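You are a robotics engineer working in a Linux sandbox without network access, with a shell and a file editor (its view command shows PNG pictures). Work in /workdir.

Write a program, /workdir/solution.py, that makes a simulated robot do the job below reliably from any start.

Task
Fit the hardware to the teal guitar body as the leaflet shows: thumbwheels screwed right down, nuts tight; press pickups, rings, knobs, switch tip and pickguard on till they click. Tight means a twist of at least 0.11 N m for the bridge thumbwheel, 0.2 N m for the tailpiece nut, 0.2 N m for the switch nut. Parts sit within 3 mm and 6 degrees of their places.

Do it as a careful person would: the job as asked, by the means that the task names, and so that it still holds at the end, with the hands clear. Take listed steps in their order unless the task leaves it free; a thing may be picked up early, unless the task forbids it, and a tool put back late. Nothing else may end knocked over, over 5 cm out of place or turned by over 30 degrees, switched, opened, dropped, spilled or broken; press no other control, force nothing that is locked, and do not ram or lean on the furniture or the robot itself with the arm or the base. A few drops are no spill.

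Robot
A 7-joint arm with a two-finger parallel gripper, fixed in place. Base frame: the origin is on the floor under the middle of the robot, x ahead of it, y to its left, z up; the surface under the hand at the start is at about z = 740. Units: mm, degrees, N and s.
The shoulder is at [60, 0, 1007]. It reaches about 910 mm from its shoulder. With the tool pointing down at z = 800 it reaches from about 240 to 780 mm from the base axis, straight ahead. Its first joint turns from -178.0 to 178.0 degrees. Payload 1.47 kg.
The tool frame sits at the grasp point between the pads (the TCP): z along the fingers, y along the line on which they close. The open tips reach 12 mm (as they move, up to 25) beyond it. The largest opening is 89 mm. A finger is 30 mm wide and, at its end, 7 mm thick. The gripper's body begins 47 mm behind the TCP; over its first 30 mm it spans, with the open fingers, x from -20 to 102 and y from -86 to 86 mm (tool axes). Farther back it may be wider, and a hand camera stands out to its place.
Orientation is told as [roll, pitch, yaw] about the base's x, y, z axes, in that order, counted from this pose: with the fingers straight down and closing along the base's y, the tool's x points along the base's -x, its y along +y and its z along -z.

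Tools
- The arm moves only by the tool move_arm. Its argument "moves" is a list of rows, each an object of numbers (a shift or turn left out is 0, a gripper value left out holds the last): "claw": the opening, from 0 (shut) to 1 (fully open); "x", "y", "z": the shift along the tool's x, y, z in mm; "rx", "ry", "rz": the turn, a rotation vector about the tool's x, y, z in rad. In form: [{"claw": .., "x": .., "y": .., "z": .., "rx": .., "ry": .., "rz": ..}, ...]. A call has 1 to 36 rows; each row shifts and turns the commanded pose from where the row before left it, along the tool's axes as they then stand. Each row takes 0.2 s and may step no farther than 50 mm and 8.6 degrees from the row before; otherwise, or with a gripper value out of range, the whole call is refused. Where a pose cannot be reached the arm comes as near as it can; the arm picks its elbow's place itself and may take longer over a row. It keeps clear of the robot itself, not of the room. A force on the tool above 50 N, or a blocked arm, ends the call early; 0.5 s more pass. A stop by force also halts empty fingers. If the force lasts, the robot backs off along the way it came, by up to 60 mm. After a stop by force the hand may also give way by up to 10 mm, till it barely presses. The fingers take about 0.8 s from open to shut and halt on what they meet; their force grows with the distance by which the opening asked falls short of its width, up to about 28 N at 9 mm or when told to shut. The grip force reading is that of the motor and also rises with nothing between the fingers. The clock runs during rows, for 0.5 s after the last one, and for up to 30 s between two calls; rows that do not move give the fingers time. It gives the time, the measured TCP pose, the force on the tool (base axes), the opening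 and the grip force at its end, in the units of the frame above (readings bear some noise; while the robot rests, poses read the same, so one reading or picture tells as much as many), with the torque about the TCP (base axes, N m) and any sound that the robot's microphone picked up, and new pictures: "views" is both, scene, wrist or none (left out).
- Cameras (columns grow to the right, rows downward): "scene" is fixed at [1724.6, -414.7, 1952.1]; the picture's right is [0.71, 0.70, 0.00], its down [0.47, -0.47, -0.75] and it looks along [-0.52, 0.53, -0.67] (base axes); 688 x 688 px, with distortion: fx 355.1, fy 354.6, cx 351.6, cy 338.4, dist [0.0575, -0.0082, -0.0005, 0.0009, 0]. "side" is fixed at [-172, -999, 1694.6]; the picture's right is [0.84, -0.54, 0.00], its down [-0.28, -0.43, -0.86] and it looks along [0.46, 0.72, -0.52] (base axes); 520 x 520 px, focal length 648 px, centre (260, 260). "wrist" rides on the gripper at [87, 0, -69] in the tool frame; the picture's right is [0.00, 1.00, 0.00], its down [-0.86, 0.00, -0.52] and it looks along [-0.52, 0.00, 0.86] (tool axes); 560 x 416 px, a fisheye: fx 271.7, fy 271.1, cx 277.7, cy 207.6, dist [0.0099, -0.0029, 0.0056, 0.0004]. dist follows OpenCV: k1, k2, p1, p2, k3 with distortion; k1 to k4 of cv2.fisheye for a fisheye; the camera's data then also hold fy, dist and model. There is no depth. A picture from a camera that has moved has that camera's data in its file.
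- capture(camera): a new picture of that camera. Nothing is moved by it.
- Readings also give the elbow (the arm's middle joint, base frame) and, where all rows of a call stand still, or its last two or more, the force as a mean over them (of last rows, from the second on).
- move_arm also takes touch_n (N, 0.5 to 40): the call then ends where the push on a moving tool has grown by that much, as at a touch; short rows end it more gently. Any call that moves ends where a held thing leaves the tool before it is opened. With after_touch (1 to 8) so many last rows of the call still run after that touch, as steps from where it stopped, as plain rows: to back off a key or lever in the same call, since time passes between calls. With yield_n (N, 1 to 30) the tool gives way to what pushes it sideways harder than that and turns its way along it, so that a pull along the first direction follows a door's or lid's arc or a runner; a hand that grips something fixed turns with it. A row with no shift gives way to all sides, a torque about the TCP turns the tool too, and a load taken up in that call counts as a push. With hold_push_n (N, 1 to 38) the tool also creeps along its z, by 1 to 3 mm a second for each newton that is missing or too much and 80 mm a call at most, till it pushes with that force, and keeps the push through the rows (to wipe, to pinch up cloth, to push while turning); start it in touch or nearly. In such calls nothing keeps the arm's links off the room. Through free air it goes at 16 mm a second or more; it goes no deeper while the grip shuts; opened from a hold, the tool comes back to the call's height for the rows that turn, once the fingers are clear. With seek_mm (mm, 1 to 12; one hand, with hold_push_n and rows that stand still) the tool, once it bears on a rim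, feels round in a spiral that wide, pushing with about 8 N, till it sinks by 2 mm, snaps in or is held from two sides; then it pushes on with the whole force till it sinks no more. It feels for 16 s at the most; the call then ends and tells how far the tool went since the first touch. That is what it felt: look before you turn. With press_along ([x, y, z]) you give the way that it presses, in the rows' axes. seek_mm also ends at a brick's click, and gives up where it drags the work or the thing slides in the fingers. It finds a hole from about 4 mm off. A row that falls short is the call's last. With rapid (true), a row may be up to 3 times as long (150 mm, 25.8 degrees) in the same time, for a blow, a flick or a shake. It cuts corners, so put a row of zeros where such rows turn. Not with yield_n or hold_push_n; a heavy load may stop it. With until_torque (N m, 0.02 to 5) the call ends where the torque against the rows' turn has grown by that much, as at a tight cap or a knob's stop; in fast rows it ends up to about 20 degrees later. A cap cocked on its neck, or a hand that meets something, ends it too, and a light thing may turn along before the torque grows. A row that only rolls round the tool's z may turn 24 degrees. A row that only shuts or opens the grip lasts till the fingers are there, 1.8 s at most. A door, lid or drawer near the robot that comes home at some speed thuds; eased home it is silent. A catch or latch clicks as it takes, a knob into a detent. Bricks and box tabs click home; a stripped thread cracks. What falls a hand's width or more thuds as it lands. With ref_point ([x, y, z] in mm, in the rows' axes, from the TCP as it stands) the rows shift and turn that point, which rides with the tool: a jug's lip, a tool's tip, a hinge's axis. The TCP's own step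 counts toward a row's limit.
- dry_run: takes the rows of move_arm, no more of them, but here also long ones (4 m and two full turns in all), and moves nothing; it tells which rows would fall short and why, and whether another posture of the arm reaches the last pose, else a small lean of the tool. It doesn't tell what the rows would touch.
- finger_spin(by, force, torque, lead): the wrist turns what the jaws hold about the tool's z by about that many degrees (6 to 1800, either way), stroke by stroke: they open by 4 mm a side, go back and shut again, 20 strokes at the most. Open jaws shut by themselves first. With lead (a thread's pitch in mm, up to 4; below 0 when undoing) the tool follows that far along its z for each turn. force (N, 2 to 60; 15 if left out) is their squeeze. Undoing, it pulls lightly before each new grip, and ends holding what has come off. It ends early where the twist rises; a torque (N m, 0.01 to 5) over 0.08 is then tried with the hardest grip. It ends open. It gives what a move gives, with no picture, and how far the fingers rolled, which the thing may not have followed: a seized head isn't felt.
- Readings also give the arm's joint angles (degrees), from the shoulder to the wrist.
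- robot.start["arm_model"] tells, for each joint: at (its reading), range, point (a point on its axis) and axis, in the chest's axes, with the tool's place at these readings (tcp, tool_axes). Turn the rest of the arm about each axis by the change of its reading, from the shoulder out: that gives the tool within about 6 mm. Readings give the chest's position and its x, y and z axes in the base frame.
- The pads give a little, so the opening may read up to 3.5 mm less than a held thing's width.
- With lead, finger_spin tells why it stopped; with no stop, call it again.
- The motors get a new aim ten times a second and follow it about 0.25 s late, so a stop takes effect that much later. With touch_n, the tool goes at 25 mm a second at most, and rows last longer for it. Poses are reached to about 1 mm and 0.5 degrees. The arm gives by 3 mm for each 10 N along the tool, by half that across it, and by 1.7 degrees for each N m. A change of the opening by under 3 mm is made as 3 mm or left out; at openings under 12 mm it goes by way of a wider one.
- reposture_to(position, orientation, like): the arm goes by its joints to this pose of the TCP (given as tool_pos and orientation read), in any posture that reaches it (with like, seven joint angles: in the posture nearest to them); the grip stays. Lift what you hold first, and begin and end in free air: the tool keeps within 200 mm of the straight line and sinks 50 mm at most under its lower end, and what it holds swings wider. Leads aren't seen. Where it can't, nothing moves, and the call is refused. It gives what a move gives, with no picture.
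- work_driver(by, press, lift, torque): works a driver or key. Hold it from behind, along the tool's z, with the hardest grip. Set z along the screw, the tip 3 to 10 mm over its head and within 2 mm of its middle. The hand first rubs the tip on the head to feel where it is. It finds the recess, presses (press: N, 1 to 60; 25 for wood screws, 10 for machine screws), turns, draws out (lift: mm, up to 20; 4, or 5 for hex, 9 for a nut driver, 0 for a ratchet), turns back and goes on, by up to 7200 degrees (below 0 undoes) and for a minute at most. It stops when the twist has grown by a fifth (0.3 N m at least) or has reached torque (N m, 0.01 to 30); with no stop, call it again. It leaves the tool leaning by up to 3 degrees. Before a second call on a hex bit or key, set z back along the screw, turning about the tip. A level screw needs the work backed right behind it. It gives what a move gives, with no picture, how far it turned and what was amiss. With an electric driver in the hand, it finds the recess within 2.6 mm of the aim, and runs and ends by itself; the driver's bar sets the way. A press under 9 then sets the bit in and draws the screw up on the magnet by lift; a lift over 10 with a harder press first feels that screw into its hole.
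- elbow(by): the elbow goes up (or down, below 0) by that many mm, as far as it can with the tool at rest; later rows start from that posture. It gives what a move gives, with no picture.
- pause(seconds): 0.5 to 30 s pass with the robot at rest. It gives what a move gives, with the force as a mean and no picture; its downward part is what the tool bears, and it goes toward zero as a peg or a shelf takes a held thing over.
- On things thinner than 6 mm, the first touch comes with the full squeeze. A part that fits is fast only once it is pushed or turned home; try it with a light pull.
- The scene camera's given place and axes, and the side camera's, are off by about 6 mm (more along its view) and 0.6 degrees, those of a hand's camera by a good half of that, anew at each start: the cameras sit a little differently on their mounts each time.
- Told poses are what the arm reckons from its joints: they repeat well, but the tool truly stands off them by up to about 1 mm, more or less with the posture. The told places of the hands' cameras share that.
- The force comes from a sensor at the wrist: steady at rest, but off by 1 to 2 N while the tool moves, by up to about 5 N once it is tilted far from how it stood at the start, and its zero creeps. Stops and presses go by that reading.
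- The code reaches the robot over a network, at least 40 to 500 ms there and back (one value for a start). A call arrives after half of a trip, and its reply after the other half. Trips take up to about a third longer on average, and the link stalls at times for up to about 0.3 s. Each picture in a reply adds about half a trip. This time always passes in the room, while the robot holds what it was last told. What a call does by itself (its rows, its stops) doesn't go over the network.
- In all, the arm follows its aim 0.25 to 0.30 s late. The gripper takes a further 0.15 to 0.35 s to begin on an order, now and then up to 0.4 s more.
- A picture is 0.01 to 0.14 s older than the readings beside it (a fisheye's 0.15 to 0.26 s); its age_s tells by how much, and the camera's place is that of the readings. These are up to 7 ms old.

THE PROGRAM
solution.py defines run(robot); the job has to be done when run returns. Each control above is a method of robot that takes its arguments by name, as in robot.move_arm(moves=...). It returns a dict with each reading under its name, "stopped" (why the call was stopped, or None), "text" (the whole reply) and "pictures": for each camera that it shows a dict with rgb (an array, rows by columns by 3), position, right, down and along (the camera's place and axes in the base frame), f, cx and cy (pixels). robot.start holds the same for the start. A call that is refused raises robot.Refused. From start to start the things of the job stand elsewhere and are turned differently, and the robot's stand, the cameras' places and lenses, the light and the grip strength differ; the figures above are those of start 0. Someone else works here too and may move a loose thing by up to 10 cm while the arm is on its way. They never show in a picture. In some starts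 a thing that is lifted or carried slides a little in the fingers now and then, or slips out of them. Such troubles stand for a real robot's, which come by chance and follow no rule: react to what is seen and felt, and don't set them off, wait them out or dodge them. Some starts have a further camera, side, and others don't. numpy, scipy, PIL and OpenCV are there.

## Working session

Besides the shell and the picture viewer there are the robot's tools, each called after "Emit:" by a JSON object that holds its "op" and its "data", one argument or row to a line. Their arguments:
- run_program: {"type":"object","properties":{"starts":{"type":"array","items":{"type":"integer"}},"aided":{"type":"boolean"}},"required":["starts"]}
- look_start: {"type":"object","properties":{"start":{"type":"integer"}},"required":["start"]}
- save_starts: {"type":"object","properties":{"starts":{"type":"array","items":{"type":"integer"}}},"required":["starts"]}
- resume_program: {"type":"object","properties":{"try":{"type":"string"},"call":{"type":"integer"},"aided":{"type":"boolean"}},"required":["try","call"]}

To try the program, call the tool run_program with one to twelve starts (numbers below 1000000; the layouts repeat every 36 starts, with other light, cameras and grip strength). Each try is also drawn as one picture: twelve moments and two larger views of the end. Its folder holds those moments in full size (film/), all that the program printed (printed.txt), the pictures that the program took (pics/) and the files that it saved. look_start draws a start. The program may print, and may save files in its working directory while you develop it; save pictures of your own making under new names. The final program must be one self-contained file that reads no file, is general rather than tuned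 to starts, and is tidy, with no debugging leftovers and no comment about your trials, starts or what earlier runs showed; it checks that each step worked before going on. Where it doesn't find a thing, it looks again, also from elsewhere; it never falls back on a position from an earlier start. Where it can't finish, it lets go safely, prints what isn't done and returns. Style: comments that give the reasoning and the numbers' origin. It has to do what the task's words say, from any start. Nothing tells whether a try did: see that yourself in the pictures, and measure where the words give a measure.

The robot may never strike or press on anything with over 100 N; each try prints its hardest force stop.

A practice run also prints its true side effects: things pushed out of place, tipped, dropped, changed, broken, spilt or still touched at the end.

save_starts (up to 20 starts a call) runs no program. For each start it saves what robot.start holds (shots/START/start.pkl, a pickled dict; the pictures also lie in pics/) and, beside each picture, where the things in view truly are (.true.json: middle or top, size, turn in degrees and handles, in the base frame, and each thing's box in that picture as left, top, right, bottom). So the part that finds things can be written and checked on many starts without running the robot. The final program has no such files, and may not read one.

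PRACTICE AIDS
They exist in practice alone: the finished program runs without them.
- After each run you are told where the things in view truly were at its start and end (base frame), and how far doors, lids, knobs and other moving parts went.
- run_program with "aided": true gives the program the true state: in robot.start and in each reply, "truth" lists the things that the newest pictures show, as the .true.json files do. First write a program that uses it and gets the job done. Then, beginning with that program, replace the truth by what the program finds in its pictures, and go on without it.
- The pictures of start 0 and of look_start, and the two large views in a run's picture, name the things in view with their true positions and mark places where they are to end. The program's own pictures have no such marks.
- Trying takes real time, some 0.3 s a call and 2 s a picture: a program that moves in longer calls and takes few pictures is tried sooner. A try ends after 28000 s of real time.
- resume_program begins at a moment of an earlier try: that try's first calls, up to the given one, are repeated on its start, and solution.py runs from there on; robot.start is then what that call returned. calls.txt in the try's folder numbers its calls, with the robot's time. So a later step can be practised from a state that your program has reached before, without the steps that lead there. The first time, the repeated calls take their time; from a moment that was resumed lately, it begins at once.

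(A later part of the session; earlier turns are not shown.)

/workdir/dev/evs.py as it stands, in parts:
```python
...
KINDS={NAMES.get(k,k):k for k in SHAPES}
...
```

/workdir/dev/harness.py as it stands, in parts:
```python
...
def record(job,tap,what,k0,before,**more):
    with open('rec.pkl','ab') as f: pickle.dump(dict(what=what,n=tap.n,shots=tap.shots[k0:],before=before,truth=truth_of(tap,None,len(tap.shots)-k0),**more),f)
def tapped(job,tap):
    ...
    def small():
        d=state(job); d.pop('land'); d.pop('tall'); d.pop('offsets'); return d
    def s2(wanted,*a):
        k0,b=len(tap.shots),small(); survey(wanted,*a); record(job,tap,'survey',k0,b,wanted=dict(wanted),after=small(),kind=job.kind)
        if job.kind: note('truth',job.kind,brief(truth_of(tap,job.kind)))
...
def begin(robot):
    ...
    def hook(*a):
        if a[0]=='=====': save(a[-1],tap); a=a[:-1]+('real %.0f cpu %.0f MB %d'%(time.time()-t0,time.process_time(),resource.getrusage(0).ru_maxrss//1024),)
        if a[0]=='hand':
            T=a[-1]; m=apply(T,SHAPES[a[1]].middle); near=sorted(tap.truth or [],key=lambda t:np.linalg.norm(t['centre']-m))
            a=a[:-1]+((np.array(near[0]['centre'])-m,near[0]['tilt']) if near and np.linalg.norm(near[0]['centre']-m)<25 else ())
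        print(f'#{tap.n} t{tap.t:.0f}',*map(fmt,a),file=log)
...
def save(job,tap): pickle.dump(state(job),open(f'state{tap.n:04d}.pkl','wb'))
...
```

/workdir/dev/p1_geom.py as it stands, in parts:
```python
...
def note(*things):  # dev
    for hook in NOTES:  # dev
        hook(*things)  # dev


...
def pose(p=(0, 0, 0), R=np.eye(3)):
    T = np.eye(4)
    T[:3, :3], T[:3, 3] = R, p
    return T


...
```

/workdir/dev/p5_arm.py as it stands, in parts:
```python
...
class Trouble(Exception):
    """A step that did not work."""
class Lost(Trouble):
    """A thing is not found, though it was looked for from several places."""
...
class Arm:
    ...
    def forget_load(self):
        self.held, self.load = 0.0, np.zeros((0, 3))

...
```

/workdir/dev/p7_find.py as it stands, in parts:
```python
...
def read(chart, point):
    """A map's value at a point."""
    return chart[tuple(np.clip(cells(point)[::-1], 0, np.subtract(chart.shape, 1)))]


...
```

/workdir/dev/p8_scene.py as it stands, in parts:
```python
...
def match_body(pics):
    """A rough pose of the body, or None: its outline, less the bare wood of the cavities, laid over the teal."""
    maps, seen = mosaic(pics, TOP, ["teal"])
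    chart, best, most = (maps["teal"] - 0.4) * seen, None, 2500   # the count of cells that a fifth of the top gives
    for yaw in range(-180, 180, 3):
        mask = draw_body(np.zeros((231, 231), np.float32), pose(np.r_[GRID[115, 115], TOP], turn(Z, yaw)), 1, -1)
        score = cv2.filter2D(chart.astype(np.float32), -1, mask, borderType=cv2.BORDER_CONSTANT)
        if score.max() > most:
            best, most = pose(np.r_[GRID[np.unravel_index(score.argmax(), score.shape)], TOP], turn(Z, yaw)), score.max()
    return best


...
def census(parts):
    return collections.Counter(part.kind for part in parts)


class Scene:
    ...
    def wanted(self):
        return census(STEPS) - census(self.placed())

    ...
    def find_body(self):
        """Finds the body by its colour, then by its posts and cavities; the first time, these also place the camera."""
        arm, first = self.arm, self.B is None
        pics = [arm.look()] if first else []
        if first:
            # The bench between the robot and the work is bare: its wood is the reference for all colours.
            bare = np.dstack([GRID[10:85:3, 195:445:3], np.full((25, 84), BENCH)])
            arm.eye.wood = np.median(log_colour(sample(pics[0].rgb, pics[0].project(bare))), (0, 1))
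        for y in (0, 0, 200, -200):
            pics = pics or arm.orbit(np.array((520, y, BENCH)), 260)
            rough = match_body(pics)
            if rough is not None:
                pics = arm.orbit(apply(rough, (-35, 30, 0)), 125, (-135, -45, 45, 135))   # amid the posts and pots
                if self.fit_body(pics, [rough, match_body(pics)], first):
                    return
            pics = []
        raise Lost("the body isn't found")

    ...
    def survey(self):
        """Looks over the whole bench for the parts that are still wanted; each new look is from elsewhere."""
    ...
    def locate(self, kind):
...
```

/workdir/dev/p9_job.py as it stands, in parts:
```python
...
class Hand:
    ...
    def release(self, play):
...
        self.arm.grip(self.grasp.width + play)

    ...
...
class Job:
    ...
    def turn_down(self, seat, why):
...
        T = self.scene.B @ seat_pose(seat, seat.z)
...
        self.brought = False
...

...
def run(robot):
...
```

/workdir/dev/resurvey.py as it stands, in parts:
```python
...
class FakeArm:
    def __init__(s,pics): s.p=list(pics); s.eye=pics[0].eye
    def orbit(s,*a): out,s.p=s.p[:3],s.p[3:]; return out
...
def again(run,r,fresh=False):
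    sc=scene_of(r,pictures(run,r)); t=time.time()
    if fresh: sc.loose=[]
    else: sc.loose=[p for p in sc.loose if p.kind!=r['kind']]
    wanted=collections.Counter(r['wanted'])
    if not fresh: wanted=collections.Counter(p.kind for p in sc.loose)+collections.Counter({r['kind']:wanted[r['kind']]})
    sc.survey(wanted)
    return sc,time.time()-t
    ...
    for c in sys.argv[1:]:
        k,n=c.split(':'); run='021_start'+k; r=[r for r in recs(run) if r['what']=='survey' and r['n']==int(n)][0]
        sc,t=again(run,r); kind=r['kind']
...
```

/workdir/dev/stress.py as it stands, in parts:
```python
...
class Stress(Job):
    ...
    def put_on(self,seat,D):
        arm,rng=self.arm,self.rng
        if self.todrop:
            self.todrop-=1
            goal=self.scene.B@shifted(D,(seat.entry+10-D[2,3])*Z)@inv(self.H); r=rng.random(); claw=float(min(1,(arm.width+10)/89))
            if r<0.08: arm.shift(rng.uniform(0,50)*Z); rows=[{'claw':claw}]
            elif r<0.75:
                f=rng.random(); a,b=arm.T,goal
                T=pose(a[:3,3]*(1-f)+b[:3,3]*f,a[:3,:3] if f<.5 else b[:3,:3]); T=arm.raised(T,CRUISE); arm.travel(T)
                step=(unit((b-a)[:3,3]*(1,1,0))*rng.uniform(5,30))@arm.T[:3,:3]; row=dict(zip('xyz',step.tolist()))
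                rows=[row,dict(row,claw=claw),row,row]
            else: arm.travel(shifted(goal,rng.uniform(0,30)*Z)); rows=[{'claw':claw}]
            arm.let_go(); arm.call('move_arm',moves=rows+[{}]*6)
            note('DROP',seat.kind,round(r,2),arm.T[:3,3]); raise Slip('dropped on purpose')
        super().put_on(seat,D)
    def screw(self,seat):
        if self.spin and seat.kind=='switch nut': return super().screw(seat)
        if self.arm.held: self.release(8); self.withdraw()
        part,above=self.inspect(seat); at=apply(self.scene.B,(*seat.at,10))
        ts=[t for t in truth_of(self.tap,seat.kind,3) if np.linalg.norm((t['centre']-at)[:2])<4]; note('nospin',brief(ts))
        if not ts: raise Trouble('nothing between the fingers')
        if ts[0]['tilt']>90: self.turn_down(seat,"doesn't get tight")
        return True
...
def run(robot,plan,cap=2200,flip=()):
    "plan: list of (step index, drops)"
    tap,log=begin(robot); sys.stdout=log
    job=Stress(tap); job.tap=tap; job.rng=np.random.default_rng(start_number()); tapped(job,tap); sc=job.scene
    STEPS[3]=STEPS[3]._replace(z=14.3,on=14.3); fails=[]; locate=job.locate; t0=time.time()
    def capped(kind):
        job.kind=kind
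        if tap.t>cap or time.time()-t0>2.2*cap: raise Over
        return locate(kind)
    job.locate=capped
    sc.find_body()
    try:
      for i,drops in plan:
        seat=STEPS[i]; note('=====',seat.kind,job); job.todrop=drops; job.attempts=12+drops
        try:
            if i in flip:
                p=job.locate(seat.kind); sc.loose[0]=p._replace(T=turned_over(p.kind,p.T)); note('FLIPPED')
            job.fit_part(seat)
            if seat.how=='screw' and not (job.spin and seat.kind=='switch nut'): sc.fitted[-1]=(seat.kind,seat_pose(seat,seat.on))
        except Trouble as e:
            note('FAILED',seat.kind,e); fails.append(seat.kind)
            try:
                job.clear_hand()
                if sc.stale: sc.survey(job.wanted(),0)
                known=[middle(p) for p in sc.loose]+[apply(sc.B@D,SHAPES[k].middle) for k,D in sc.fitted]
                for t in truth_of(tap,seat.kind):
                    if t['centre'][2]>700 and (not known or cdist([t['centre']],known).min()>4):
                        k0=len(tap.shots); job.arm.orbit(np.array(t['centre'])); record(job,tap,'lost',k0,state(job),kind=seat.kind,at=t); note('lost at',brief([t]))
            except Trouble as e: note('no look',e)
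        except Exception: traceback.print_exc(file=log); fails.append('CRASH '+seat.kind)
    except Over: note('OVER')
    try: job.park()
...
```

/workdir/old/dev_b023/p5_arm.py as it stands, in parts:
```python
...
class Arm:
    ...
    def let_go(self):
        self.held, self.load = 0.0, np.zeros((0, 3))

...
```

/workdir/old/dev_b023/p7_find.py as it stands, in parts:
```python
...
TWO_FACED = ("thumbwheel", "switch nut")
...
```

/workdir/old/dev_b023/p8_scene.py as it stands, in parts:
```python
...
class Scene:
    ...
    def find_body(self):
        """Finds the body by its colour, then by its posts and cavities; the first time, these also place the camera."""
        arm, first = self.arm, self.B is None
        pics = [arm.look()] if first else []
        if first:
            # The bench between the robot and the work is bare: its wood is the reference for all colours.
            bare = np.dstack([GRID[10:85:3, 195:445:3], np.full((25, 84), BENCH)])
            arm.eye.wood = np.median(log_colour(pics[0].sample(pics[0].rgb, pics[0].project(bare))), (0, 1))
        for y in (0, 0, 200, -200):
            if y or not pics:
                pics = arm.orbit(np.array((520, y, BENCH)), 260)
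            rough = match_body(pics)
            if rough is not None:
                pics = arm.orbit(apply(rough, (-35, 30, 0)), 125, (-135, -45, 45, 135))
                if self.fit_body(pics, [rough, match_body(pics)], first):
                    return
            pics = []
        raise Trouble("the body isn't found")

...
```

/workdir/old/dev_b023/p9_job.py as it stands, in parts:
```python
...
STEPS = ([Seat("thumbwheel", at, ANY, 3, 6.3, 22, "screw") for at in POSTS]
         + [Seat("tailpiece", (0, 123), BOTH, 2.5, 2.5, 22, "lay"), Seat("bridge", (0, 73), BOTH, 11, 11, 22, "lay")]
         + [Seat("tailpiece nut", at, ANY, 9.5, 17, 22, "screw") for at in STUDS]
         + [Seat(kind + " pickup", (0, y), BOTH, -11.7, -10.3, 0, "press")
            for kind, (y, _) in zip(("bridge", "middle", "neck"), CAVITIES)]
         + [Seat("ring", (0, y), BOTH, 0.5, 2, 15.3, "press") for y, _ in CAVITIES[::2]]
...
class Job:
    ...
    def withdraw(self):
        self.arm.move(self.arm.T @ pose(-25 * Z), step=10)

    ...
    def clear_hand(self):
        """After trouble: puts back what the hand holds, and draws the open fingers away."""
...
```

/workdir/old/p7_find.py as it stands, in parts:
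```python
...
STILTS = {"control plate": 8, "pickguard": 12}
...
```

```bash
            found = search(pics, kind, point, floors, 10)
        known = max((refit(pics, kind, shifted(part.T, by)) for by in (0 * Z, *rect(7, 7, 0))), key=lambda p: p.quality)
        placed = self.placed()
        best = max([p for p in found if not clashes(p, placed)] + [known], key=lambda p: p.merit)
        note("close", kind, best.T, best.quality, best.hue, "known", known.quality, known.hue)
        # Metal that mirrors the bench or lies in deep shade loses its colour, so clear edges alone bear out a known pose.
        sound = [p for p in (best, known) if p.quality > LIKELY and p.hue > 0.35 or p is known and p.quality > SURE]
        if not sound or clashes(best, placed):
            return None
        best = max(sound, key=lambda p: p.quality) if known.quality > SURE else sound[0]
        if kind.endswith(("pickup", "ring")):
            return best._replace(T=right_way_up(pics, kind, best.T))
        if kind in TWO_FACED:
            return best._replace(T=max((best.T, turned_over(kind, best.T)), key=lambda T: T[:3, 2] @ part.T[:3, 2]))
        return best

    def locate(self, kind):
        """A loose part of this kind, seen from close by. The bench is looked over again when none is where it was."""
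        for attempt in range(4):
            if attempt or self.stale:
                self.survey()
            # One that surely lies on the body goes first, since it is in the way there.
            ours = [p for p in self.loose if p.kind == kind]
            for part in sorted(ours, key=lambda p: middle(p)[2] < TOP - 10 or p.quality < SURE):
                self.drop(part)
                found = self.close_look(part)
                if found:
                    self.loose.insert(0, found)
                    return found
        raise Lost(f"no loose {kind} is found")

    def distrust(self, kind):
        """Has the next look search for a rival to the part of this kind that was last tried."""
        if self.loose and self.loose[0].kind == kind:
            self.duds.append(self.loose.pop(0))
        self.stale = True

    def tick_off(self, seat):
        """Notes a part as fitted, and forgets what was noted on the way there."""
        self.fitted.append((seat.kind, seat_pose(seat, seat.z)))
        wanted, home = self.wanted(), self.placed()[-1:]
        self.loose = [p for p in self.loose if p.kind in wanted and not clashes(p, home)]
        self.duds, self.arm.bumps = [], []
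E
cat > p9_job.py <<'E'
from p8_scene import *


# ---------------------------------------------------------------- Taking and turning parts

def next_lies(part):
    """The lies that get a part upright or one step nearer to that, the best first.

    Each is a list of the part's directions that may point up, with their costs.
    """
    up = part.T[:3, :3].T @ Z
    tilt, side = angle(up, Z), unit(up * (1, 1, 0)) if abs(up[2]) < 0.995 else Y
    if tilt <= 45:
        return [[(Z, 0)]]
    # A part that is let go within 12 degrees of upright settles by itself.
    upright = [(Z, 0), (turn(np.cross(Z, side), 12) @ Z, 1.5)]
    # One move turns a part by 120 degrees at most, so one that is upside down goes on its side first.
    if part.kind in ROUND:
        return [upright, [(turn(Z, a) @ side, 0) for a in (ANY if tilt > 160 else (0,))]]
    if not part.kind.endswith("pickup"):
        # A slim one can also be set on one end, past the plumb, and falls the rest of the way.
        upright += [(turn(Y, a) @ Z, abs(a) / 10) for a in (-70, -55, -35, 35, 55, 70)]
    on_end, on_side = [(X, 0), (-X, 0)], [(Y, 0), (-Y, 0)]
    return [upright] + [on_end] * (part.kind in ("bridge", "tailpiece")) + [on_side] * (part.kind not in STILTS)


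class Hand:
    """Gets hold of parts however they lie."""

    def __init__(self, arm, scene):
        self.arm, self.scene = arm, scene
        self.kind = self.grasp = None   # of the part that is held
        self.H = None                   # its pose in the tool frame
        self.source = None              # the tool's pose when it took the part

    def plan(self, part, targets, leans, least_bite):
        """The best grasp that suits both the part as it lies and one of the targets, and that target; or None.

        The targets are (pose, extra cost). No grasp costs less than its slant and 0.4, which ends the search early.
        """
        P, reaches, best, most = part.T, self.arm.reaches, None, 30.0
        here, there = self.scene.obstacles(middle(part), part), self.scene.obstacles(targets[0][0][:3, 3], part)
        options = [(min(g.slant(P, D) + extra for D, extra in targets), g) for g in grasps(part.kind, P, leans)]
        for least, g in sorted(options, key=lambda option: option[0]):
            if least + 0.4 >= most:
                break
            # The fingers open by 8 mm more than the part's width, or by 4 where room is short.
            wide, narrow = g.room(P, here, 8), g.room(P, here, 4)
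            room, play = (wide, 8) if g.best(wide, 8)[1] > min(g.best(narrow, 4)[1] - 0.5, 5) else (narrow, 4)
            grasp, bite, cost = g.best(room, play)
            if bite < least_bite or least + cost >= most or not reaches(P @ grasp.G @ pose(-8 * Z)):
                continue
            for D, extra in targets:
                if g.slant(P, D) + extra + cost < most:
                    grasp, bite, both = g.best(np.minimum(room, g.room(D, there, 4)), play)
                    total = g.slant(P, D) + extra + both
                    if bite >= least_bite and total < most and reaches(D @ grasp.G) and reaches(P @ grasp.G):
                        best, most = (grasp, D), total - 0.02
        if best:  # dev
            note("plan", part.kind, most, best[0].bite, best[0].play, P @ best[0].G, best[1] @ best[0].G)
        return best

    def pick(self, part, planned):
        """Takes a part and lifts it; a look, the way down, the width and a light pull each have to be right."""
        arm, kind, T = self.arm, part.kind, part.T @ planned.G
        width, play = planned.width, planned.play
        arm.grip(width + play)
        arm.travel(T @ pose(-25 * Z))
        # Someone may have moved it meanwhile. The fingers hide some of it, so half its former match will do.
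        still = fit([arm.look()], SHAPES[kind], part.T, (4, 3, 2, 2), (1, 1, 0.5, 2, 2, 2))
        note("still", inv(part.T) @ still.T, still.quality)
        if still.quality < 0.45 * part.quality:
            raise Trouble(f"the {kind} is no longer where it was")
        arm.settle(T @ pose(-25 * Z))
        short = arm.feel(T)
        on_floor = not hand_fits(shifted(T, -2 * Z), width, play, self.scene.obstacles(middle(part), part))
        if planned.bite < 4.5 and short < 1.5 and on_floor:
            # A shallow hold on a floor needs the last millimetre: the tips go down till they touch.
            arm.feel(shifted(T, -2 * Z), step=1, force=2)
            arm.shift(0.3 * Z)
        grasp = Grasp(inv(part.T) @ arm.T, width, planned.faces, play=play)
        note("down", short, grasp.bite, arm.force)
        if short > 2 and grasp.bite < min(0.6 * planned.bite, 4):
            raise arm.bumped(f"the fingers don't get round the {kind}")
        arm.grip(0)
        note("gripped", arm.width)
        if not -3.5 < arm.width - width < 2.5:   # the pads give by up to 3.5 mm
            arm.grip(width + play)
            raise Trouble(f"the fingers didn't close on the {kind}'s sides")
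        self.scene.drop(part)
        self.kind, self.grasp, self.source, arm.held = kind, grasp, arm.T, arm.width
        # The pads draw the part into their middle.
        H = inv(grasp.G)
        self.take_up(shifted(H, -apply(H, grasp.faces.mean((0, 1)))[1] * Y))
        if arm.feel(shifted(arm.T, 25 * Z), step=10, force=8) > 10:   # no part weighs over 2 N
            self.release(play)
            raise Stuck(f"the {kind} is stuck")
        arm.clicked = False

    def take_up(self, H):
        self.H, self.arm.load = H, apply(H, SHAPES[self.kind].points)

    def measure(self, pic):
        """Fits the held part in a picture. It can slide and turn only in the plane of the pads."""
        shape, T, axes = SHAPES[self.kind], pic.tool @ self.H, pic.tool[:3, :3]
        found = fit([pic], shape, T, (4, 3, 2, 2), (1, 0.4, 0.4, 0.3, 0.5, 0.7), axes)
        tries = [fit([pic], shape, shifted(T, axes @ shift), (8, 6, 4, 3, 2, 2), (4, 0.4, 4, 0.3, 8, 0.7), axes)
                 for shift in ((0, 0, 0), (0, 0, 4), (4, 0, 0), (-4, 0, 0))]
        slid = max(tries, key=lambda f: f.quality)
        note("hand", self.kind, inv(T) @ found.T, found.quality, inv(T) @ slid.T, slid.quality, "TRUTH", T)
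        # One picture tells depth poorly, so a slide is believed only if it matches much better.
        found = slid if slid.quality > 1.3 * found.quality + 0.05 else found
        if found.quality < 0.2:
            raise Trouble(f"the {self.kind} isn't seen where the fingers took it")
        self.take_up(inv(pic.tool) @ found.T)

    def release(self, play):
        self.arm.forget_load()
        self.arm.grip(self.grasp.width + play)

    def set_down(self, T, play):
        """Lowers the held part, with the tool going to T, till it touches, and lets go."""
        arm = self.arm
        arm.travel(shifted(T, 15 * Z))
        arm.feel(shifted(T, -4 * Z), step=2, force=2)
        self.scene.loose.insert(0, Part(self.kind, arm.T @ self.H))
        self.release(play)
        arm.withdraw()

    def clear(self):
        """After trouble: puts back what is held, and draws the open fingers away. Returns whether it put one back."""
        arm, put_back = self.arm, False
        if arm.held:
            try:
                self.set_down(self.source, self.grasp.play)
                put_back = True
            except Trouble as trouble:
                print(trouble)
                self.scene.stale = True
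        if arm.held:
            self.release(8)
        if arm.lowest(arm.T) < CRUISE - 15:
            arm.withdraw()
        return put_back

    def regrasp(self, part):
        """Stands a part that leans, lies or can't be held well upright on the bare bench, or gets it nearer to that.

        Returns whether there was a way to take it. A shallow bite is tried only where there is no deeper one.
        """
        shape, spot, choices = SHAPES[part.kind], self.scene.clearing(), next_lies(part)
        up, in_the_open = part.T[:3, :3].T @ Z, np.linalg.norm(middle(part) - spot) < 70
        for least_bite, choice in itertools.product((2.8, 1.8, 0.8), choices):
            # Merely moving a part that lies on its side in the open is the last resort.
            if least_bite > 1 and in_the_open and up[2] < 0.7 and any(top @ up > 0.97 for top, _ in choice):
                continue
            turns = [(turn(Z, yaw) @ align(top, Z), extra) for top, extra in choice for yaw in ANY]
            # A thin part may be let go 4 mm up, which leaves room for the fingertips.
            targets = [(pose(spot - (R @ shape.middle) * (1, 1, 0) + (fall - (shape.points @ R[2]).min()) * Z, R), extra + fall / 2)
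                       for R, extra in turns for fall in ((0, 4) if part.kind in STILTS else (0,))]
            plan = self.plan(part, targets, range(-180, 180, 5), least_bite)
            if plan:
                self.pick(part, plan[0])
                self.set_down(plan[1] @ inv(self.H), 10)
                if choice is choices[0]:
                    T = self.scene.loose[0].T
                    self.scene.loose[0] = part._replace(T=stood_up(T, shape.points[(shape.points @ T[2, :3]).argmin()]))
                return True
        return False

    def lane(self, part, least_gain):
        """The best way to slide a part with the shut fingers to where it has more room, by least_gain mm; or None.

        Returns the tool's pose at the start, the way to go, and whether the fingers drag the part by its top.
        """
        centre, corners, chart = middle(part), apply(part.T, SHAPES[part.kind].points), self.scene.heights(part)
        level, top = corners[:, 2].min() + 3, corners[:, 2].max()
        room = np.minimum(ndimage.distance_transform_edt(chart < level) * CELL, 55)   # 55 mm is all that the hand needs
        points = np.dstack([GRID, chart])[chart > level]
        points = points[np.abs(points[:, :2] - centre[:2]).max(1) < 420]
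        summit = corners[corners[:, 2] > top - 1.5].mean(0) - centre
        # A drag takes a part with a level top along; one that lies or leans may only roll or rock.
        doubt = 0 if abs(part.T[2, 2]) > 0.97 else 6
        best, most = None, read(room, centre) + least_gain
        for yaw, side, sense in itertools.product(range(0, 360, 15), (0, -3, 3, -6, 6), (1, -1)):
            # The camera trails or leads, whichever the wrist allows. The fingers are 30 mm wide: for a push they
            # come down 4 mm behind the part, for a drag on its top or 9 mm ahead of that.
            R = tool_axes(yaw)
            way = sense * R[:, 0]
            reach = (corners - centre) @ way
            for drag, offset, cost in ((False, (reach.min() - 19) * way, 2), (True, summit, doubt),
                                       (True, summit + 9 * way, doubt + 1)):
                start = pose(np.r_[(centre + offset + side * R[:, 1])[:2], (top if drag else level) + finger_reach(0)], R)
                for length in (0, *range(14, 100 if drag else 300, 14)):
                    T, there = shifted(start, length * way), centre + (length - 4 * (not drag)) * way
                    # It may step down from a tray or the plate, but not off the body or into a cavity.
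                    if (not 330 < there[0] < 780 or length and not level - 13 < read(chart, there + reach.max() * way) < level
                            or not hand_fits(T, 0, 0, points[np.abs(points[:, :2] - T[:2, 3]).max(1) < 160])):
                        break
                    gain = read(room, there) - length / 20 - abs(side) / 3 - cost
                    if length and gain > most and self.arm.reaches(T) and self.arm.reaches(start):
                        best, most = (start, length * way, drag), gain
        note("slide", part.kind, most - read(room, centre), *(best or ()))
        return best

    def slide(self, part, least_gain):
        """Slides a part that is hemmed in to where it has more room. Returns whether there was a lane for that."""
        arm, lane = self.arm, self.lane(part, least_gain)
        if lane is None:
            return False
        start, way, drag = lane
        arm.grip(0)
        arm.travel(shifted(start, 25 * Z))
        if arm.feel(shifted(start, -3 * drag * Z), step=2, force=2) > 2 + 4 * drag:
            raise arm.bumped(f"the fingers don't get at the {part.kind}")
        if drag:
            arm.shift(-1.2 * Z)   # some 4 N, by the arm's give
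        arm.feel(shifted(arm.T, way), step=4, force=6)
        moved = (arm.T[:3, 3] - start[:3, 3]) * (1, 1, 0)
        back = 0 * Z if drag else -3.5 * unit(moved)
        self.scene.drop(part)
        self.scene.loose.insert(0, part._replace(T=shifted(part.T, moved + back)))
        arm.move(shifted(arm.T, back), shifted(arm.T, back + 25 * Z), step=10)
        return True

    def make_room(self, part):
        """For a part that can't be taken: slides it into the open, or moves a neighbour away, or at least shifts it."""
        scene, core = self.scene, apply(part.T, SHAPES[part.kind].core)
        if self.slide(part, 6):
            return
        for other in scene.loose[1:]:
            if other.kind not in STILTS and cdist(core, apply(other.T, SHAPES[other.kind].core)).min() < 25:
                scene.drop(other)
                found = scene.close_look(other)
                if found:
                    scene.loose.append(found)
                    if self.regrasp(found):
                        return
                scene.stale |= not found
        if not self.slide(part, -15):
            self.arm.bumps = []   # they bar more than was in the way
            scene.distrust(part.kind)
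            raise Trouble(f"the {part.kind} can't be taken as it lies")

    def fetch(self, seat):
        """Takes the part for a seat, held so that it can go on; returns the pose on the body to bring it to."""
        shape, thin = SHAPES[seat.kind], seat.kind in STILTS
        for attempt in range(6):
            part = self.scene.locate(seat.kind)
            B, upright = self.scene.B, stood_up(part.T, shape.middle)
            # A fit tells heights to about 2 mm, so a lesser slope is taken for none.
            level = np.abs(apply(upright, shape.points) - apply(part.T, shape.points))[:, 2].max() < 2.2
            if level:
                part = self.scene.loose[0] = part._replace(T=upright)
            if level or thin and part.T[2, 2] > 0.85:
                # A thin part may be let go a little above its place, once it is on its posts.
                falls = range(0, 9 if seat.how == "lay" else 5, 2) if thin else (0,)
                z = seat.z if seat.how == "press" else seat.on
                targets = [(B @ seat_pose(seat, z + fall, yaw), fall / 4) for yaw in seat.yaws for fall in falls]
                # The plates lie so far out that the hand has to lean. Other parts are held straight, and are
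                # first moved into the open if the bite would be shallow.
                leans, least_bite = (range(-55, 56, 5), 0.8) if thin else ((0,), 1.5 if attempt else 2.8)
                plan = self.plan(part, targets, leans, least_bite)
                if plan:
                    self.pick(part, plan[0])
                    return inv(B) @ plan[1]
            if not self.regrasp(part):
                self.make_room(part)
        raise Trouble(f"the {seat.kind} doesn't come to stand upright")


# ---------------------------------------------------------------- Fitting parts

class Job:
    """Brings each part to its seat, fastens it, and checks it."""

    attempts = 15   # for each part

    def __init__(self, robot):
        self.arm = Arm(robot)
        self.scene = Scene(self.arm)
        self.hand = Hand(self.arm, self.scene)
        self.brought = False   # whether the part that is being worked on may be on its seat by now

    def height(self):
        """Height of the held part's underside over the body."""
        return (inv(self.scene.B) @ self.arm.T @ self.hand.H)[2, 3]

    def put_on(self, seat, D):
        """Lowers the held part onto its post or into its cavity, to the pose D on the body."""
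        arm, scene, hand = self.arm, self.scene, self.hand
        goal = max(D[2, 3], seat.on)
        caught = goal + min(2.5, (seat.entry - goal) / 2)   # a part that stops above this has caught on something

        def tool_at(z):
            return scene.B @ shifted(D, (z - D[2, 3]) * Z) @ inv(hand.H)

        planned = tool_at(seat.entry + 10)
        arm.travel(planned)
        for _ in range(3):
            # The part and the body are measured in one picture, so the errors of camera and arm cancel.
            pic = arm.look()
            hand.measure(pic)
            if not scene.follow_body([pic], [(SHAPES[seat.kind], pic.tool @ hand.H)]):
                scene.find_body()
                arm.travel(tool_at(seat.entry + 10))
                continue
            if not arm.reaches(tool_at(goal)) or angle(tool_at(goal)[:3, 2], planned[:3, 2]) > 25:
                break   # it has turned too far in the fingers
            arm.move(tool_at(seat.entry + 10), tool_at(seat.entry + 4), step=5)
            arm.settle(tool_at(seat.entry + 4))
            arm.feel(tool_at(goal - (2 if D[2, 3] <= seat.on else 0)), step=2)
            note("touch", inv(scene.B) @ arm.T @ hand.H, arm.force)
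            if self.height() > caught and not arm.clicked:
                down = arm.T[:3, :3].T @ -Z
                arm.call("move_arm", moves=[{}] * 3, hold_push_n=6, seek_mm=3, press_along=down.tolist())
                note("seek", inv(scene.B) @ arm.T @ hand.H, arm.force)
            if self.height() < caught or arm.clicked:
                return
            arm.shift((seat.entry + 10 - self.height()) * Z, step=5)
        raise Trouble(f"the {seat.kind} doesn't go on")

    def screw(self, seat):
        """Spins the part down its thread and on to a twist well over the one asked for.

        Returns whether it took the whole thread's turns, at 270 degrees a millimetre or more, to get there.
        """
        arm, B, (needed, tips) = self.arm, self.scene.B, SCREWS[seat.kind]
        width = HOLDS[seat.kind][0][1]
        R = arm.T[:3, :3] if arm.held else tool_axes(180 + arm.azimuth(apply(B, (*seat.at, 0))))
        T = pose(apply(B, (*seat.at, tips + finger_reach(width))), align(R[:, 2], -B[:3, 2]) @ R)
        if arm.held:
            self.hand.release(8)
        else:
            arm.grip(width + 8)
            arm.travel(shifted(T, 25 * Z))
        if arm.feel(T, step=2) > 3:
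            raise Trouble(f"the fingers don't get round the {seat.kind}")
        arm.settle(T)
        # The part travels down between the pads while the hand stays; a token lead has the robot tell why it stopped.
        # The longest thread takes some 2300 degrees and the pads slip at about 0.27 N m, so fingers that have rolled
        # far more are slipping, and the margin of twist is then made smaller.
        rolled = 0.0
        while rolled < 5000:
            margin = float(np.interp(rolled, (2800, 4200), (0.07, 0.01)))
            reply = arm.call("finger_spin", by=1800, force=15, torque=needed + margin, lead=0.1)
            rolled += max(abs(reply["fingers rolled"]), 100)
            note("spin", arm.T[:3, 3] - T[:3, 3])
            # The fingers end some 10 mm wider than what they held; a bare post would resist, too.
            if arm.width < width + 4:
                arm.grip(width + 8)
                raise Trouble(f"the {seat.kind} isn't between the fingers")
            if "torque asked for" in str(reply["stopped"]):
                arm.withdraw()
                return rolled > 270 * (seat.on - seat.z)
            # On a part that doesn't bite, the hand creeps up by 2 mm a call.
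            arm.settle(pose(T[:3, 3], align(arm.T[:3, 2], T[:3, 2]) @ arm.T[:3, :3]))
        raise self.turn_down(seat, "doesn't get tight")

    def turn_down(self, seat, why):
        """Gives up a part on its seat, so that it is taken off again; a two-faced one is then tried the other way up."""
        T = self.scene.B @ seat_pose(seat, seat.z)
        self.scene.loose.insert(0, Part(seat.kind, turned_over(seat.kind, T) if seat.kind in TWO_FACED else T))
        self.brought = False
        return Trouble(f"the {seat.kind} {why}")

    def push(self, most):
        """Presses straight down, harder step by step, till a click or till the force is `most`; then unloads.

        The arm gives by about 0.5 mm a newton and bends outward as it does, so each step also takes back the side force.
        """
        arm, start, rest, given = self.arm, self.arm.T, self.arm.force, np.zeros(3)
        for _ in range(40):
            load = arm.force - rest
            if arm.clicked or load[2] > most or given[2] < -35:
                break
            step = np.r_[np.clip(0.15 * load[:2], -0.6, 0.6), -np.clip((most + 0.7 - load[2]) / 2.2, 0.4, 2)]
            given += step
            if arm.call("move_arm", moves=[row(step @ arm.T[:3, :3]), {}, {}])["stopped"]:
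                given[:] = 0   # after a stop the robot has unloaded by itself
                break
        note("push", arm.T[:3, 3] - start[:3, 3], arm.force - rest, arm.clicked)
        back = (arm.T[2, 3] - start[2, 3]) * Z - given
        arm.call("move_arm", moves=[row(back @ arm.T[:3, :3] / 4)] * 4 + [{}] * 2)

    def push_top(self, seat, z, most):
        """Presses with the fingertips on a part whose underside is at the height z.

        A ring clicks only if it is pressed on both sides, so there the fingers straddle the pickup, 1 mm off it.
        """
        arm, top, width = self.arm, SHAPES[seat.kind].points[:, 2].max(), 40 * (seat.kind == "ring")
        T = self.scene.B @ pose((*seat.at, z + top + finger_reach(width)), tool_axes(180))
        arm.travel(shifted(T, 15 * Z))
        arm.grip(width)
        arm.settle(shifted(T, 15 * Z))
        arm.feel(shifted(T, -4 * Z), step=2, force=2)
        self.push(most)
        if width:
            arm.grip(width + 6)   # under load they close on the pickup, and would pull it out
        arm.withdraw()

    def press(self, seat):
        """Presses the part till it clicks: the clips take up to 45 N, and the robot stops at 50.

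        A small part is first pressed in the grip, which keeps it straight.
        """
        arm = self.arm
        if seat.kind in ROUND:
            self.push(44)
        self.hand.release(4)
        arm.withdraw()
        # If a ring's last sound was a pop, that may have been the pickup inside it.
        inside = [s for s in STEPS if seat.kind == "ring" and s.at == seat.at and s.kind != "ring"]
        for target in [seat, seat] + inside:
            if not arm.clicked:
                self.push_top(target, target.on, 47)
        if not arm.clicked:
            raise self.turn_down(seat, "doesn't click")
        return True

    def lay(self, seat):
        """Lets the part down on its posts; one that has stuck on them gets a light push. Only a look can tell the result."""
        if self.arm.held:
            self.hand.release(4)
            self.arm.withdraw()
        else:
            self.push_top(seat, seat.z + 4, 8)
        return False

    def inspect(self, seat):
        """The part that is seen at a seat, or None, and how far it is above home (infinitely if it is over 3 mm askew)."""
        scene, shape = self.scene, SHAPES[seat.kind]
        centre = (*seat.at, seat.z + shape.middle[2])
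        pics = self.arm.orbit(apply(scene.B, centre))
        if not scene.follow_body(pics, [(shape, scene.B @ seat_pose(seat, seat.z))]):
            scene.find_body()
            pics = self.arm.orbit(apply(scene.B, centre))
        fits = [fit(pics, shape, scene.B @ seat_pose(seat, z), (4, 3, 2, 2), (3, 3, 3, 5, 5, 5), others=scene.assembly())
                for z in np.unique(np.r_[np.arange(seat.z, seat.entry + 1, 3), seat.on, seat.entry])]
        part = max((judge(pics, seat.kind, found) for found in fits), key=lambda p: p.merit)
        off = inv(scene.B @ seat_pose(seat, seat.z)) @ part.T
        note("inspect", seat.kind, off, part.quality, part.hue)
        if part.quality < 0.38 or part.hue < 0.3:   # a bare post matches to 0.3 at most
            return None, np.inf
        # A round part is too small for its tilt to be told; of a long one the worse end counts.
        length = 0 if seat.kind in ROUND else shape.points[:, 0].max()
        centred = np.hypot(*off[:2, 3]) + abs(off[1, 0]) * length < 3
        return part, off[2, 3] + abs(off[2, 0]) * length if centred else np.inf

    def fit_part(self, seat):
        """Works on a seat till its part is felt, heard or seen to be home."""
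        scene, fasten = self.scene, {"screw": self.screw, "press": self.press, "lay": self.lay}[seat.how]
        self.brought = self.arm.clicked = fastened = False
        for attempt in range(self.attempts):
            try:
                if self.hand.clear():
                    self.brought = False
                part, above = self.inspect(seat) if self.brought else (None, np.inf)
                if above < 2 and (fastened or seat.how == "press" and self.arm.clicked):
                    break
                # What is on its thread is screwed on, and what has stuck on its posts is pushed, twice at the most.
                # Anything else is taken afresh.
                highest = {"screw": seat.on + 2, "lay": seat.entry - 3 if attempt % 3 else 0, "press": -np.inf}[seat.how]
                if seat.z + above >= highest:
                    if part:
                        scene.loose.insert(0, part)
                    scene.stale |= self.brought and not part
                    self.brought = False
                    D = self.hand.fetch(seat)
                    self.brought = True
                    self.put_on(seat, D)
                if fasten(seat):
                    break
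                fastened = True
            except Lost:
                raise
            except Trouble as trouble:
                print(f"{trouble}; trying again")
                note("TROUBLE", trouble)
                # A part that has slipped onto its seat may have clicked in there: what then resists a pull is fast.
                self.brought |= isinstance(trouble, Stuck)
                fastened = isinstance(trouble, Stuck) and seat.how == "press"
                scene.stale |= isinstance(trouble, Slip) or attempt >= 2
                if attempt % 4 == 3 and not self.brought and seat.kind not in TWO_FACED:
                    scene.distrust(seat.kind)
        else:
            raise Trouble(f"the {seat.kind} doesn't get home")
        scene.tick_off(seat)

    def assemble(self):
        self.scene.find_body()
        for seat in STEPS:
            note("=====", seat.kind, self)
            self.fit_part(seat)

    def park(self):
        """Leaves the hand empty, open and well away from the work."""
        self.hand.clear()
        self.arm.travel(pose((400, 0, 1000), tool_axes(180)))
        self.arm.grip(WIDEST)


def run(robot):
    job = Job(robot)
    for stage in (job.assemble, job.park):
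        try:
            stage()
        except Trouble as trouble:
            print(f"Stopped: {trouble}.")
    left = [seat.kind for seat in STEPS[len(job.scene.fitted):]]
    print("Not fitted: " + ", ".join(left) + "." if left else "All the hardware is fitted.")
E
python build.py /tmp/sol.py; awk 'length>130' /tmp/sol.py | cut -c1-80
```

```text
1959 lines; longest 132
            targets = [(pose(spot - (R @ shape.middle) * (1, 1, 0) + (fall - (sh
```

```bash
cd /workdir/dev; W=150 ./lg.sh 023_start551 92 400 | grep -E 'close|TROUBLE|touch|MISM' | head -14
python - <<'E'
import re
def sub(f,*pairs):
    s=open(f).read()
    for a,b in pairs:
        assert a in s,(f,a); s=s.replace(a,b)
    open(f,'w').write(s)
sub('p8_scene.py',('raise Lost("the body isn\'t found")','raise Trouble("the body isn\'t found")'),("# the count of cells that a fifth of the top gives","# about what a fifth of the top scores"))
sub('p9_job.py',(" and seat.kind not in TWO_FACED:\n                    scene.distrust",":\n                    scene.distrust"),("# no part weighs over 2 N","# far more than a part weighs"),
("""            targets = [(pose(spot - (R @ shape.middle) * (1, 1, 0) + (fall - (shape.points @ R[2]).min()) * Z, R), extra + fall / 2)
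                       for R, extra in turns for fall in ((0, 4) if part.kind in STILTS else (0,))]""",
"""            targets = [(pose(spot - (R @ shape.middle) * (1, 1, 0) + (fall - (shape.points @ R[2]).min()) * Z, R),
                        extra + fall / 2) for R, extra in turns for fall in ((0, 4) if part.kind in STILTS else (0,))]"""))
sub('harness.py',("def s2(wanted,*a):\n        k0,b=len(tap.shots),small(); survey(wanted,*a); record(job,tap,'survey',k0,b,wanted=dict(wanted),after=small(),kind=job.kind)",
"job.kind=None; locate=sc.locate\n    def l2(kind): job.kind=kind; return locate(kind)\n    sc.locate=l2\n    def s2():\n        k0,b=len(tap.shots),small(); survey(); record(job,tap,'survey',k0,b,wanted=dict(sc.wanted()),after=small(),kind=job.kind)"))
open('harness.py','a').write('''def logged_run(robot,cap=6000):
    "the plain job, with logs"
    import p9_job
    tap,log=begin(robot); sys.stdout=log; J=p9_job.Job; t0=time.time()
    class Logged(J):
        def __init__(s,r):
            J.__init__(s,r); tapped(s,tap); locate=s.scene.locate
            def capped(kind):
                if tap.t>cap or time.time()-t0>2.2*cap: raise Lost('OVER')
                return locate(kind)
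            s.scene.locate=capped
    p9_job.Job=Logged; p9_job.run(tap); note('=====','end',None)
''')
sub('harness.py',("if a[0]=='=====': save(a[-1],tap);","if a[0]=='=====': a[-1] and save(a[-1],tap);"))
sub('stress.py',("inv(self.H)","inv(self.hand.H)"),("arm.let_go()","arm.forget_load()"),("self.release(8); self.withdraw()","self.hand.release(8); self.arm.withdraw()"),
("self.turn_down(seat,","raise self.turn_down(seat,"),("locate=job.locate;","locate=sc.locate;"),("job.locate=capped","sc.locate=capped"),("p=job.locate(","p=sc.locate("),("job.clear_hand()","job.hand.clear()"),("sc.survey(job.wanted(),0)","sc.survey()"),("job.attempts=12+drops","job.attempts=15+drops"),
("        if not ts: raise Trouble('nothing between the fingers')\n        if ts[0]","        if not ts and not part: raise Trouble('nothing between the fingers')\n        if ts and ts[0]"))
sub('evs.py',("KINDS=","COUNTS=census(STEPS); KINDS="))
sub('resurvey.py',("    sc.survey(wanted)","    sc.wanted=lambda:wanted; sc.survey()"),("k,n=c.split(':'); run='021_start'+k;","k,n=c.split(':'); run=glob.glob('/workdir/runs/02[1-9]_start'+k)[0].split('/')[-1];"),("s.eye=pics[0].eye","s.eye=pics[0].eye; s.bumps=[]"))
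E
(python resurvey.py 541:197 541:578 541:758 & python resurvey.py 547:345 549:469 476:2751; wait) 2>&1 | tail
```

```text
#100 t172 close switch nut (511.7 214.4 748.3 2.0 1.1 154.3) 0.52 0.94 known 0.51 0.94
#109 t182 close switch nut (511.7 214.7 748.5 1.6 -1.2 -1.9) 0.49 0.94 known 0.49 0.94
#109 t182   MISMATCH [511, 214, 752] tilt 0 (array([512., 215., 753.]), 178)
#140 t262 close switch nut (344.9 6.2 752.8 89.4 12.6 0.4) 0.62 0.88 known 0.63 0.83
#171 t314 close switch nut (351.2 -109.6 741.2 8.5 11.1 1.9) 0.58 0.94 known 0.57 0.94
#171 t314   MISMATCH [352, -111, 745] tilt 180 (array([ 352., -110.,  745.]), 14)
#200 t361 close switch nut (352.0 14.2 740.1 0.8 1.4 4.3) 0.63 0.95 known 0.63 0.95
#200 t361   MISMATCH [352, 13, 745] tilt 180 (array([352.,  14., 744.]), 2)
#216 t391 TROUBLE dropped on purpose
#231 t408 TROUBLE the switch nut doesn't get tight
#280 t470 close switch nut (520.5 -88.3 787.3 0.5 -0.5 102.9) 0.68 1.00 known 0.68 0.98
#313 t543 close switch nut (350.6 8.1 753.3 90.0 2.0 -0.7) 0.64 0.88 known 0.64 0.87
#343 t592 close switch nut (351.7 -107.5 739.9 2.5 0.6 -0.4) 0.60 0.94 known 0.59 0.94
#359 t623 TROUBLE dropped on purpose
541:197 pickguard 11s truth  || [523, -162, 790] t18 q0.80 h1.00;
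547:345 thumbwheel 16s truth [627, -1, 794] tilt 0; [714, -21, 788] tilt 0 || [716, -23, 788] t3 q0.75 h0.92;
541:578 pickguard 11s truth  || [542, -170, 791] t6 q0.80 h0.99;
549:469 switch tip 10s truth [477, -66, 754] tilt 0 || [477, -67, 752] t177 q0.49 h0.66;
541:758 pickguard 11s truth  || [543, -170, 792] t4 q0.80 h0.99;
476:2751 knob 17s truth [517, 126, 800] tilt 0; [555, 92, 798] tilt 90 || [556, 91, 799] t86 q0.63 h0.95;
```

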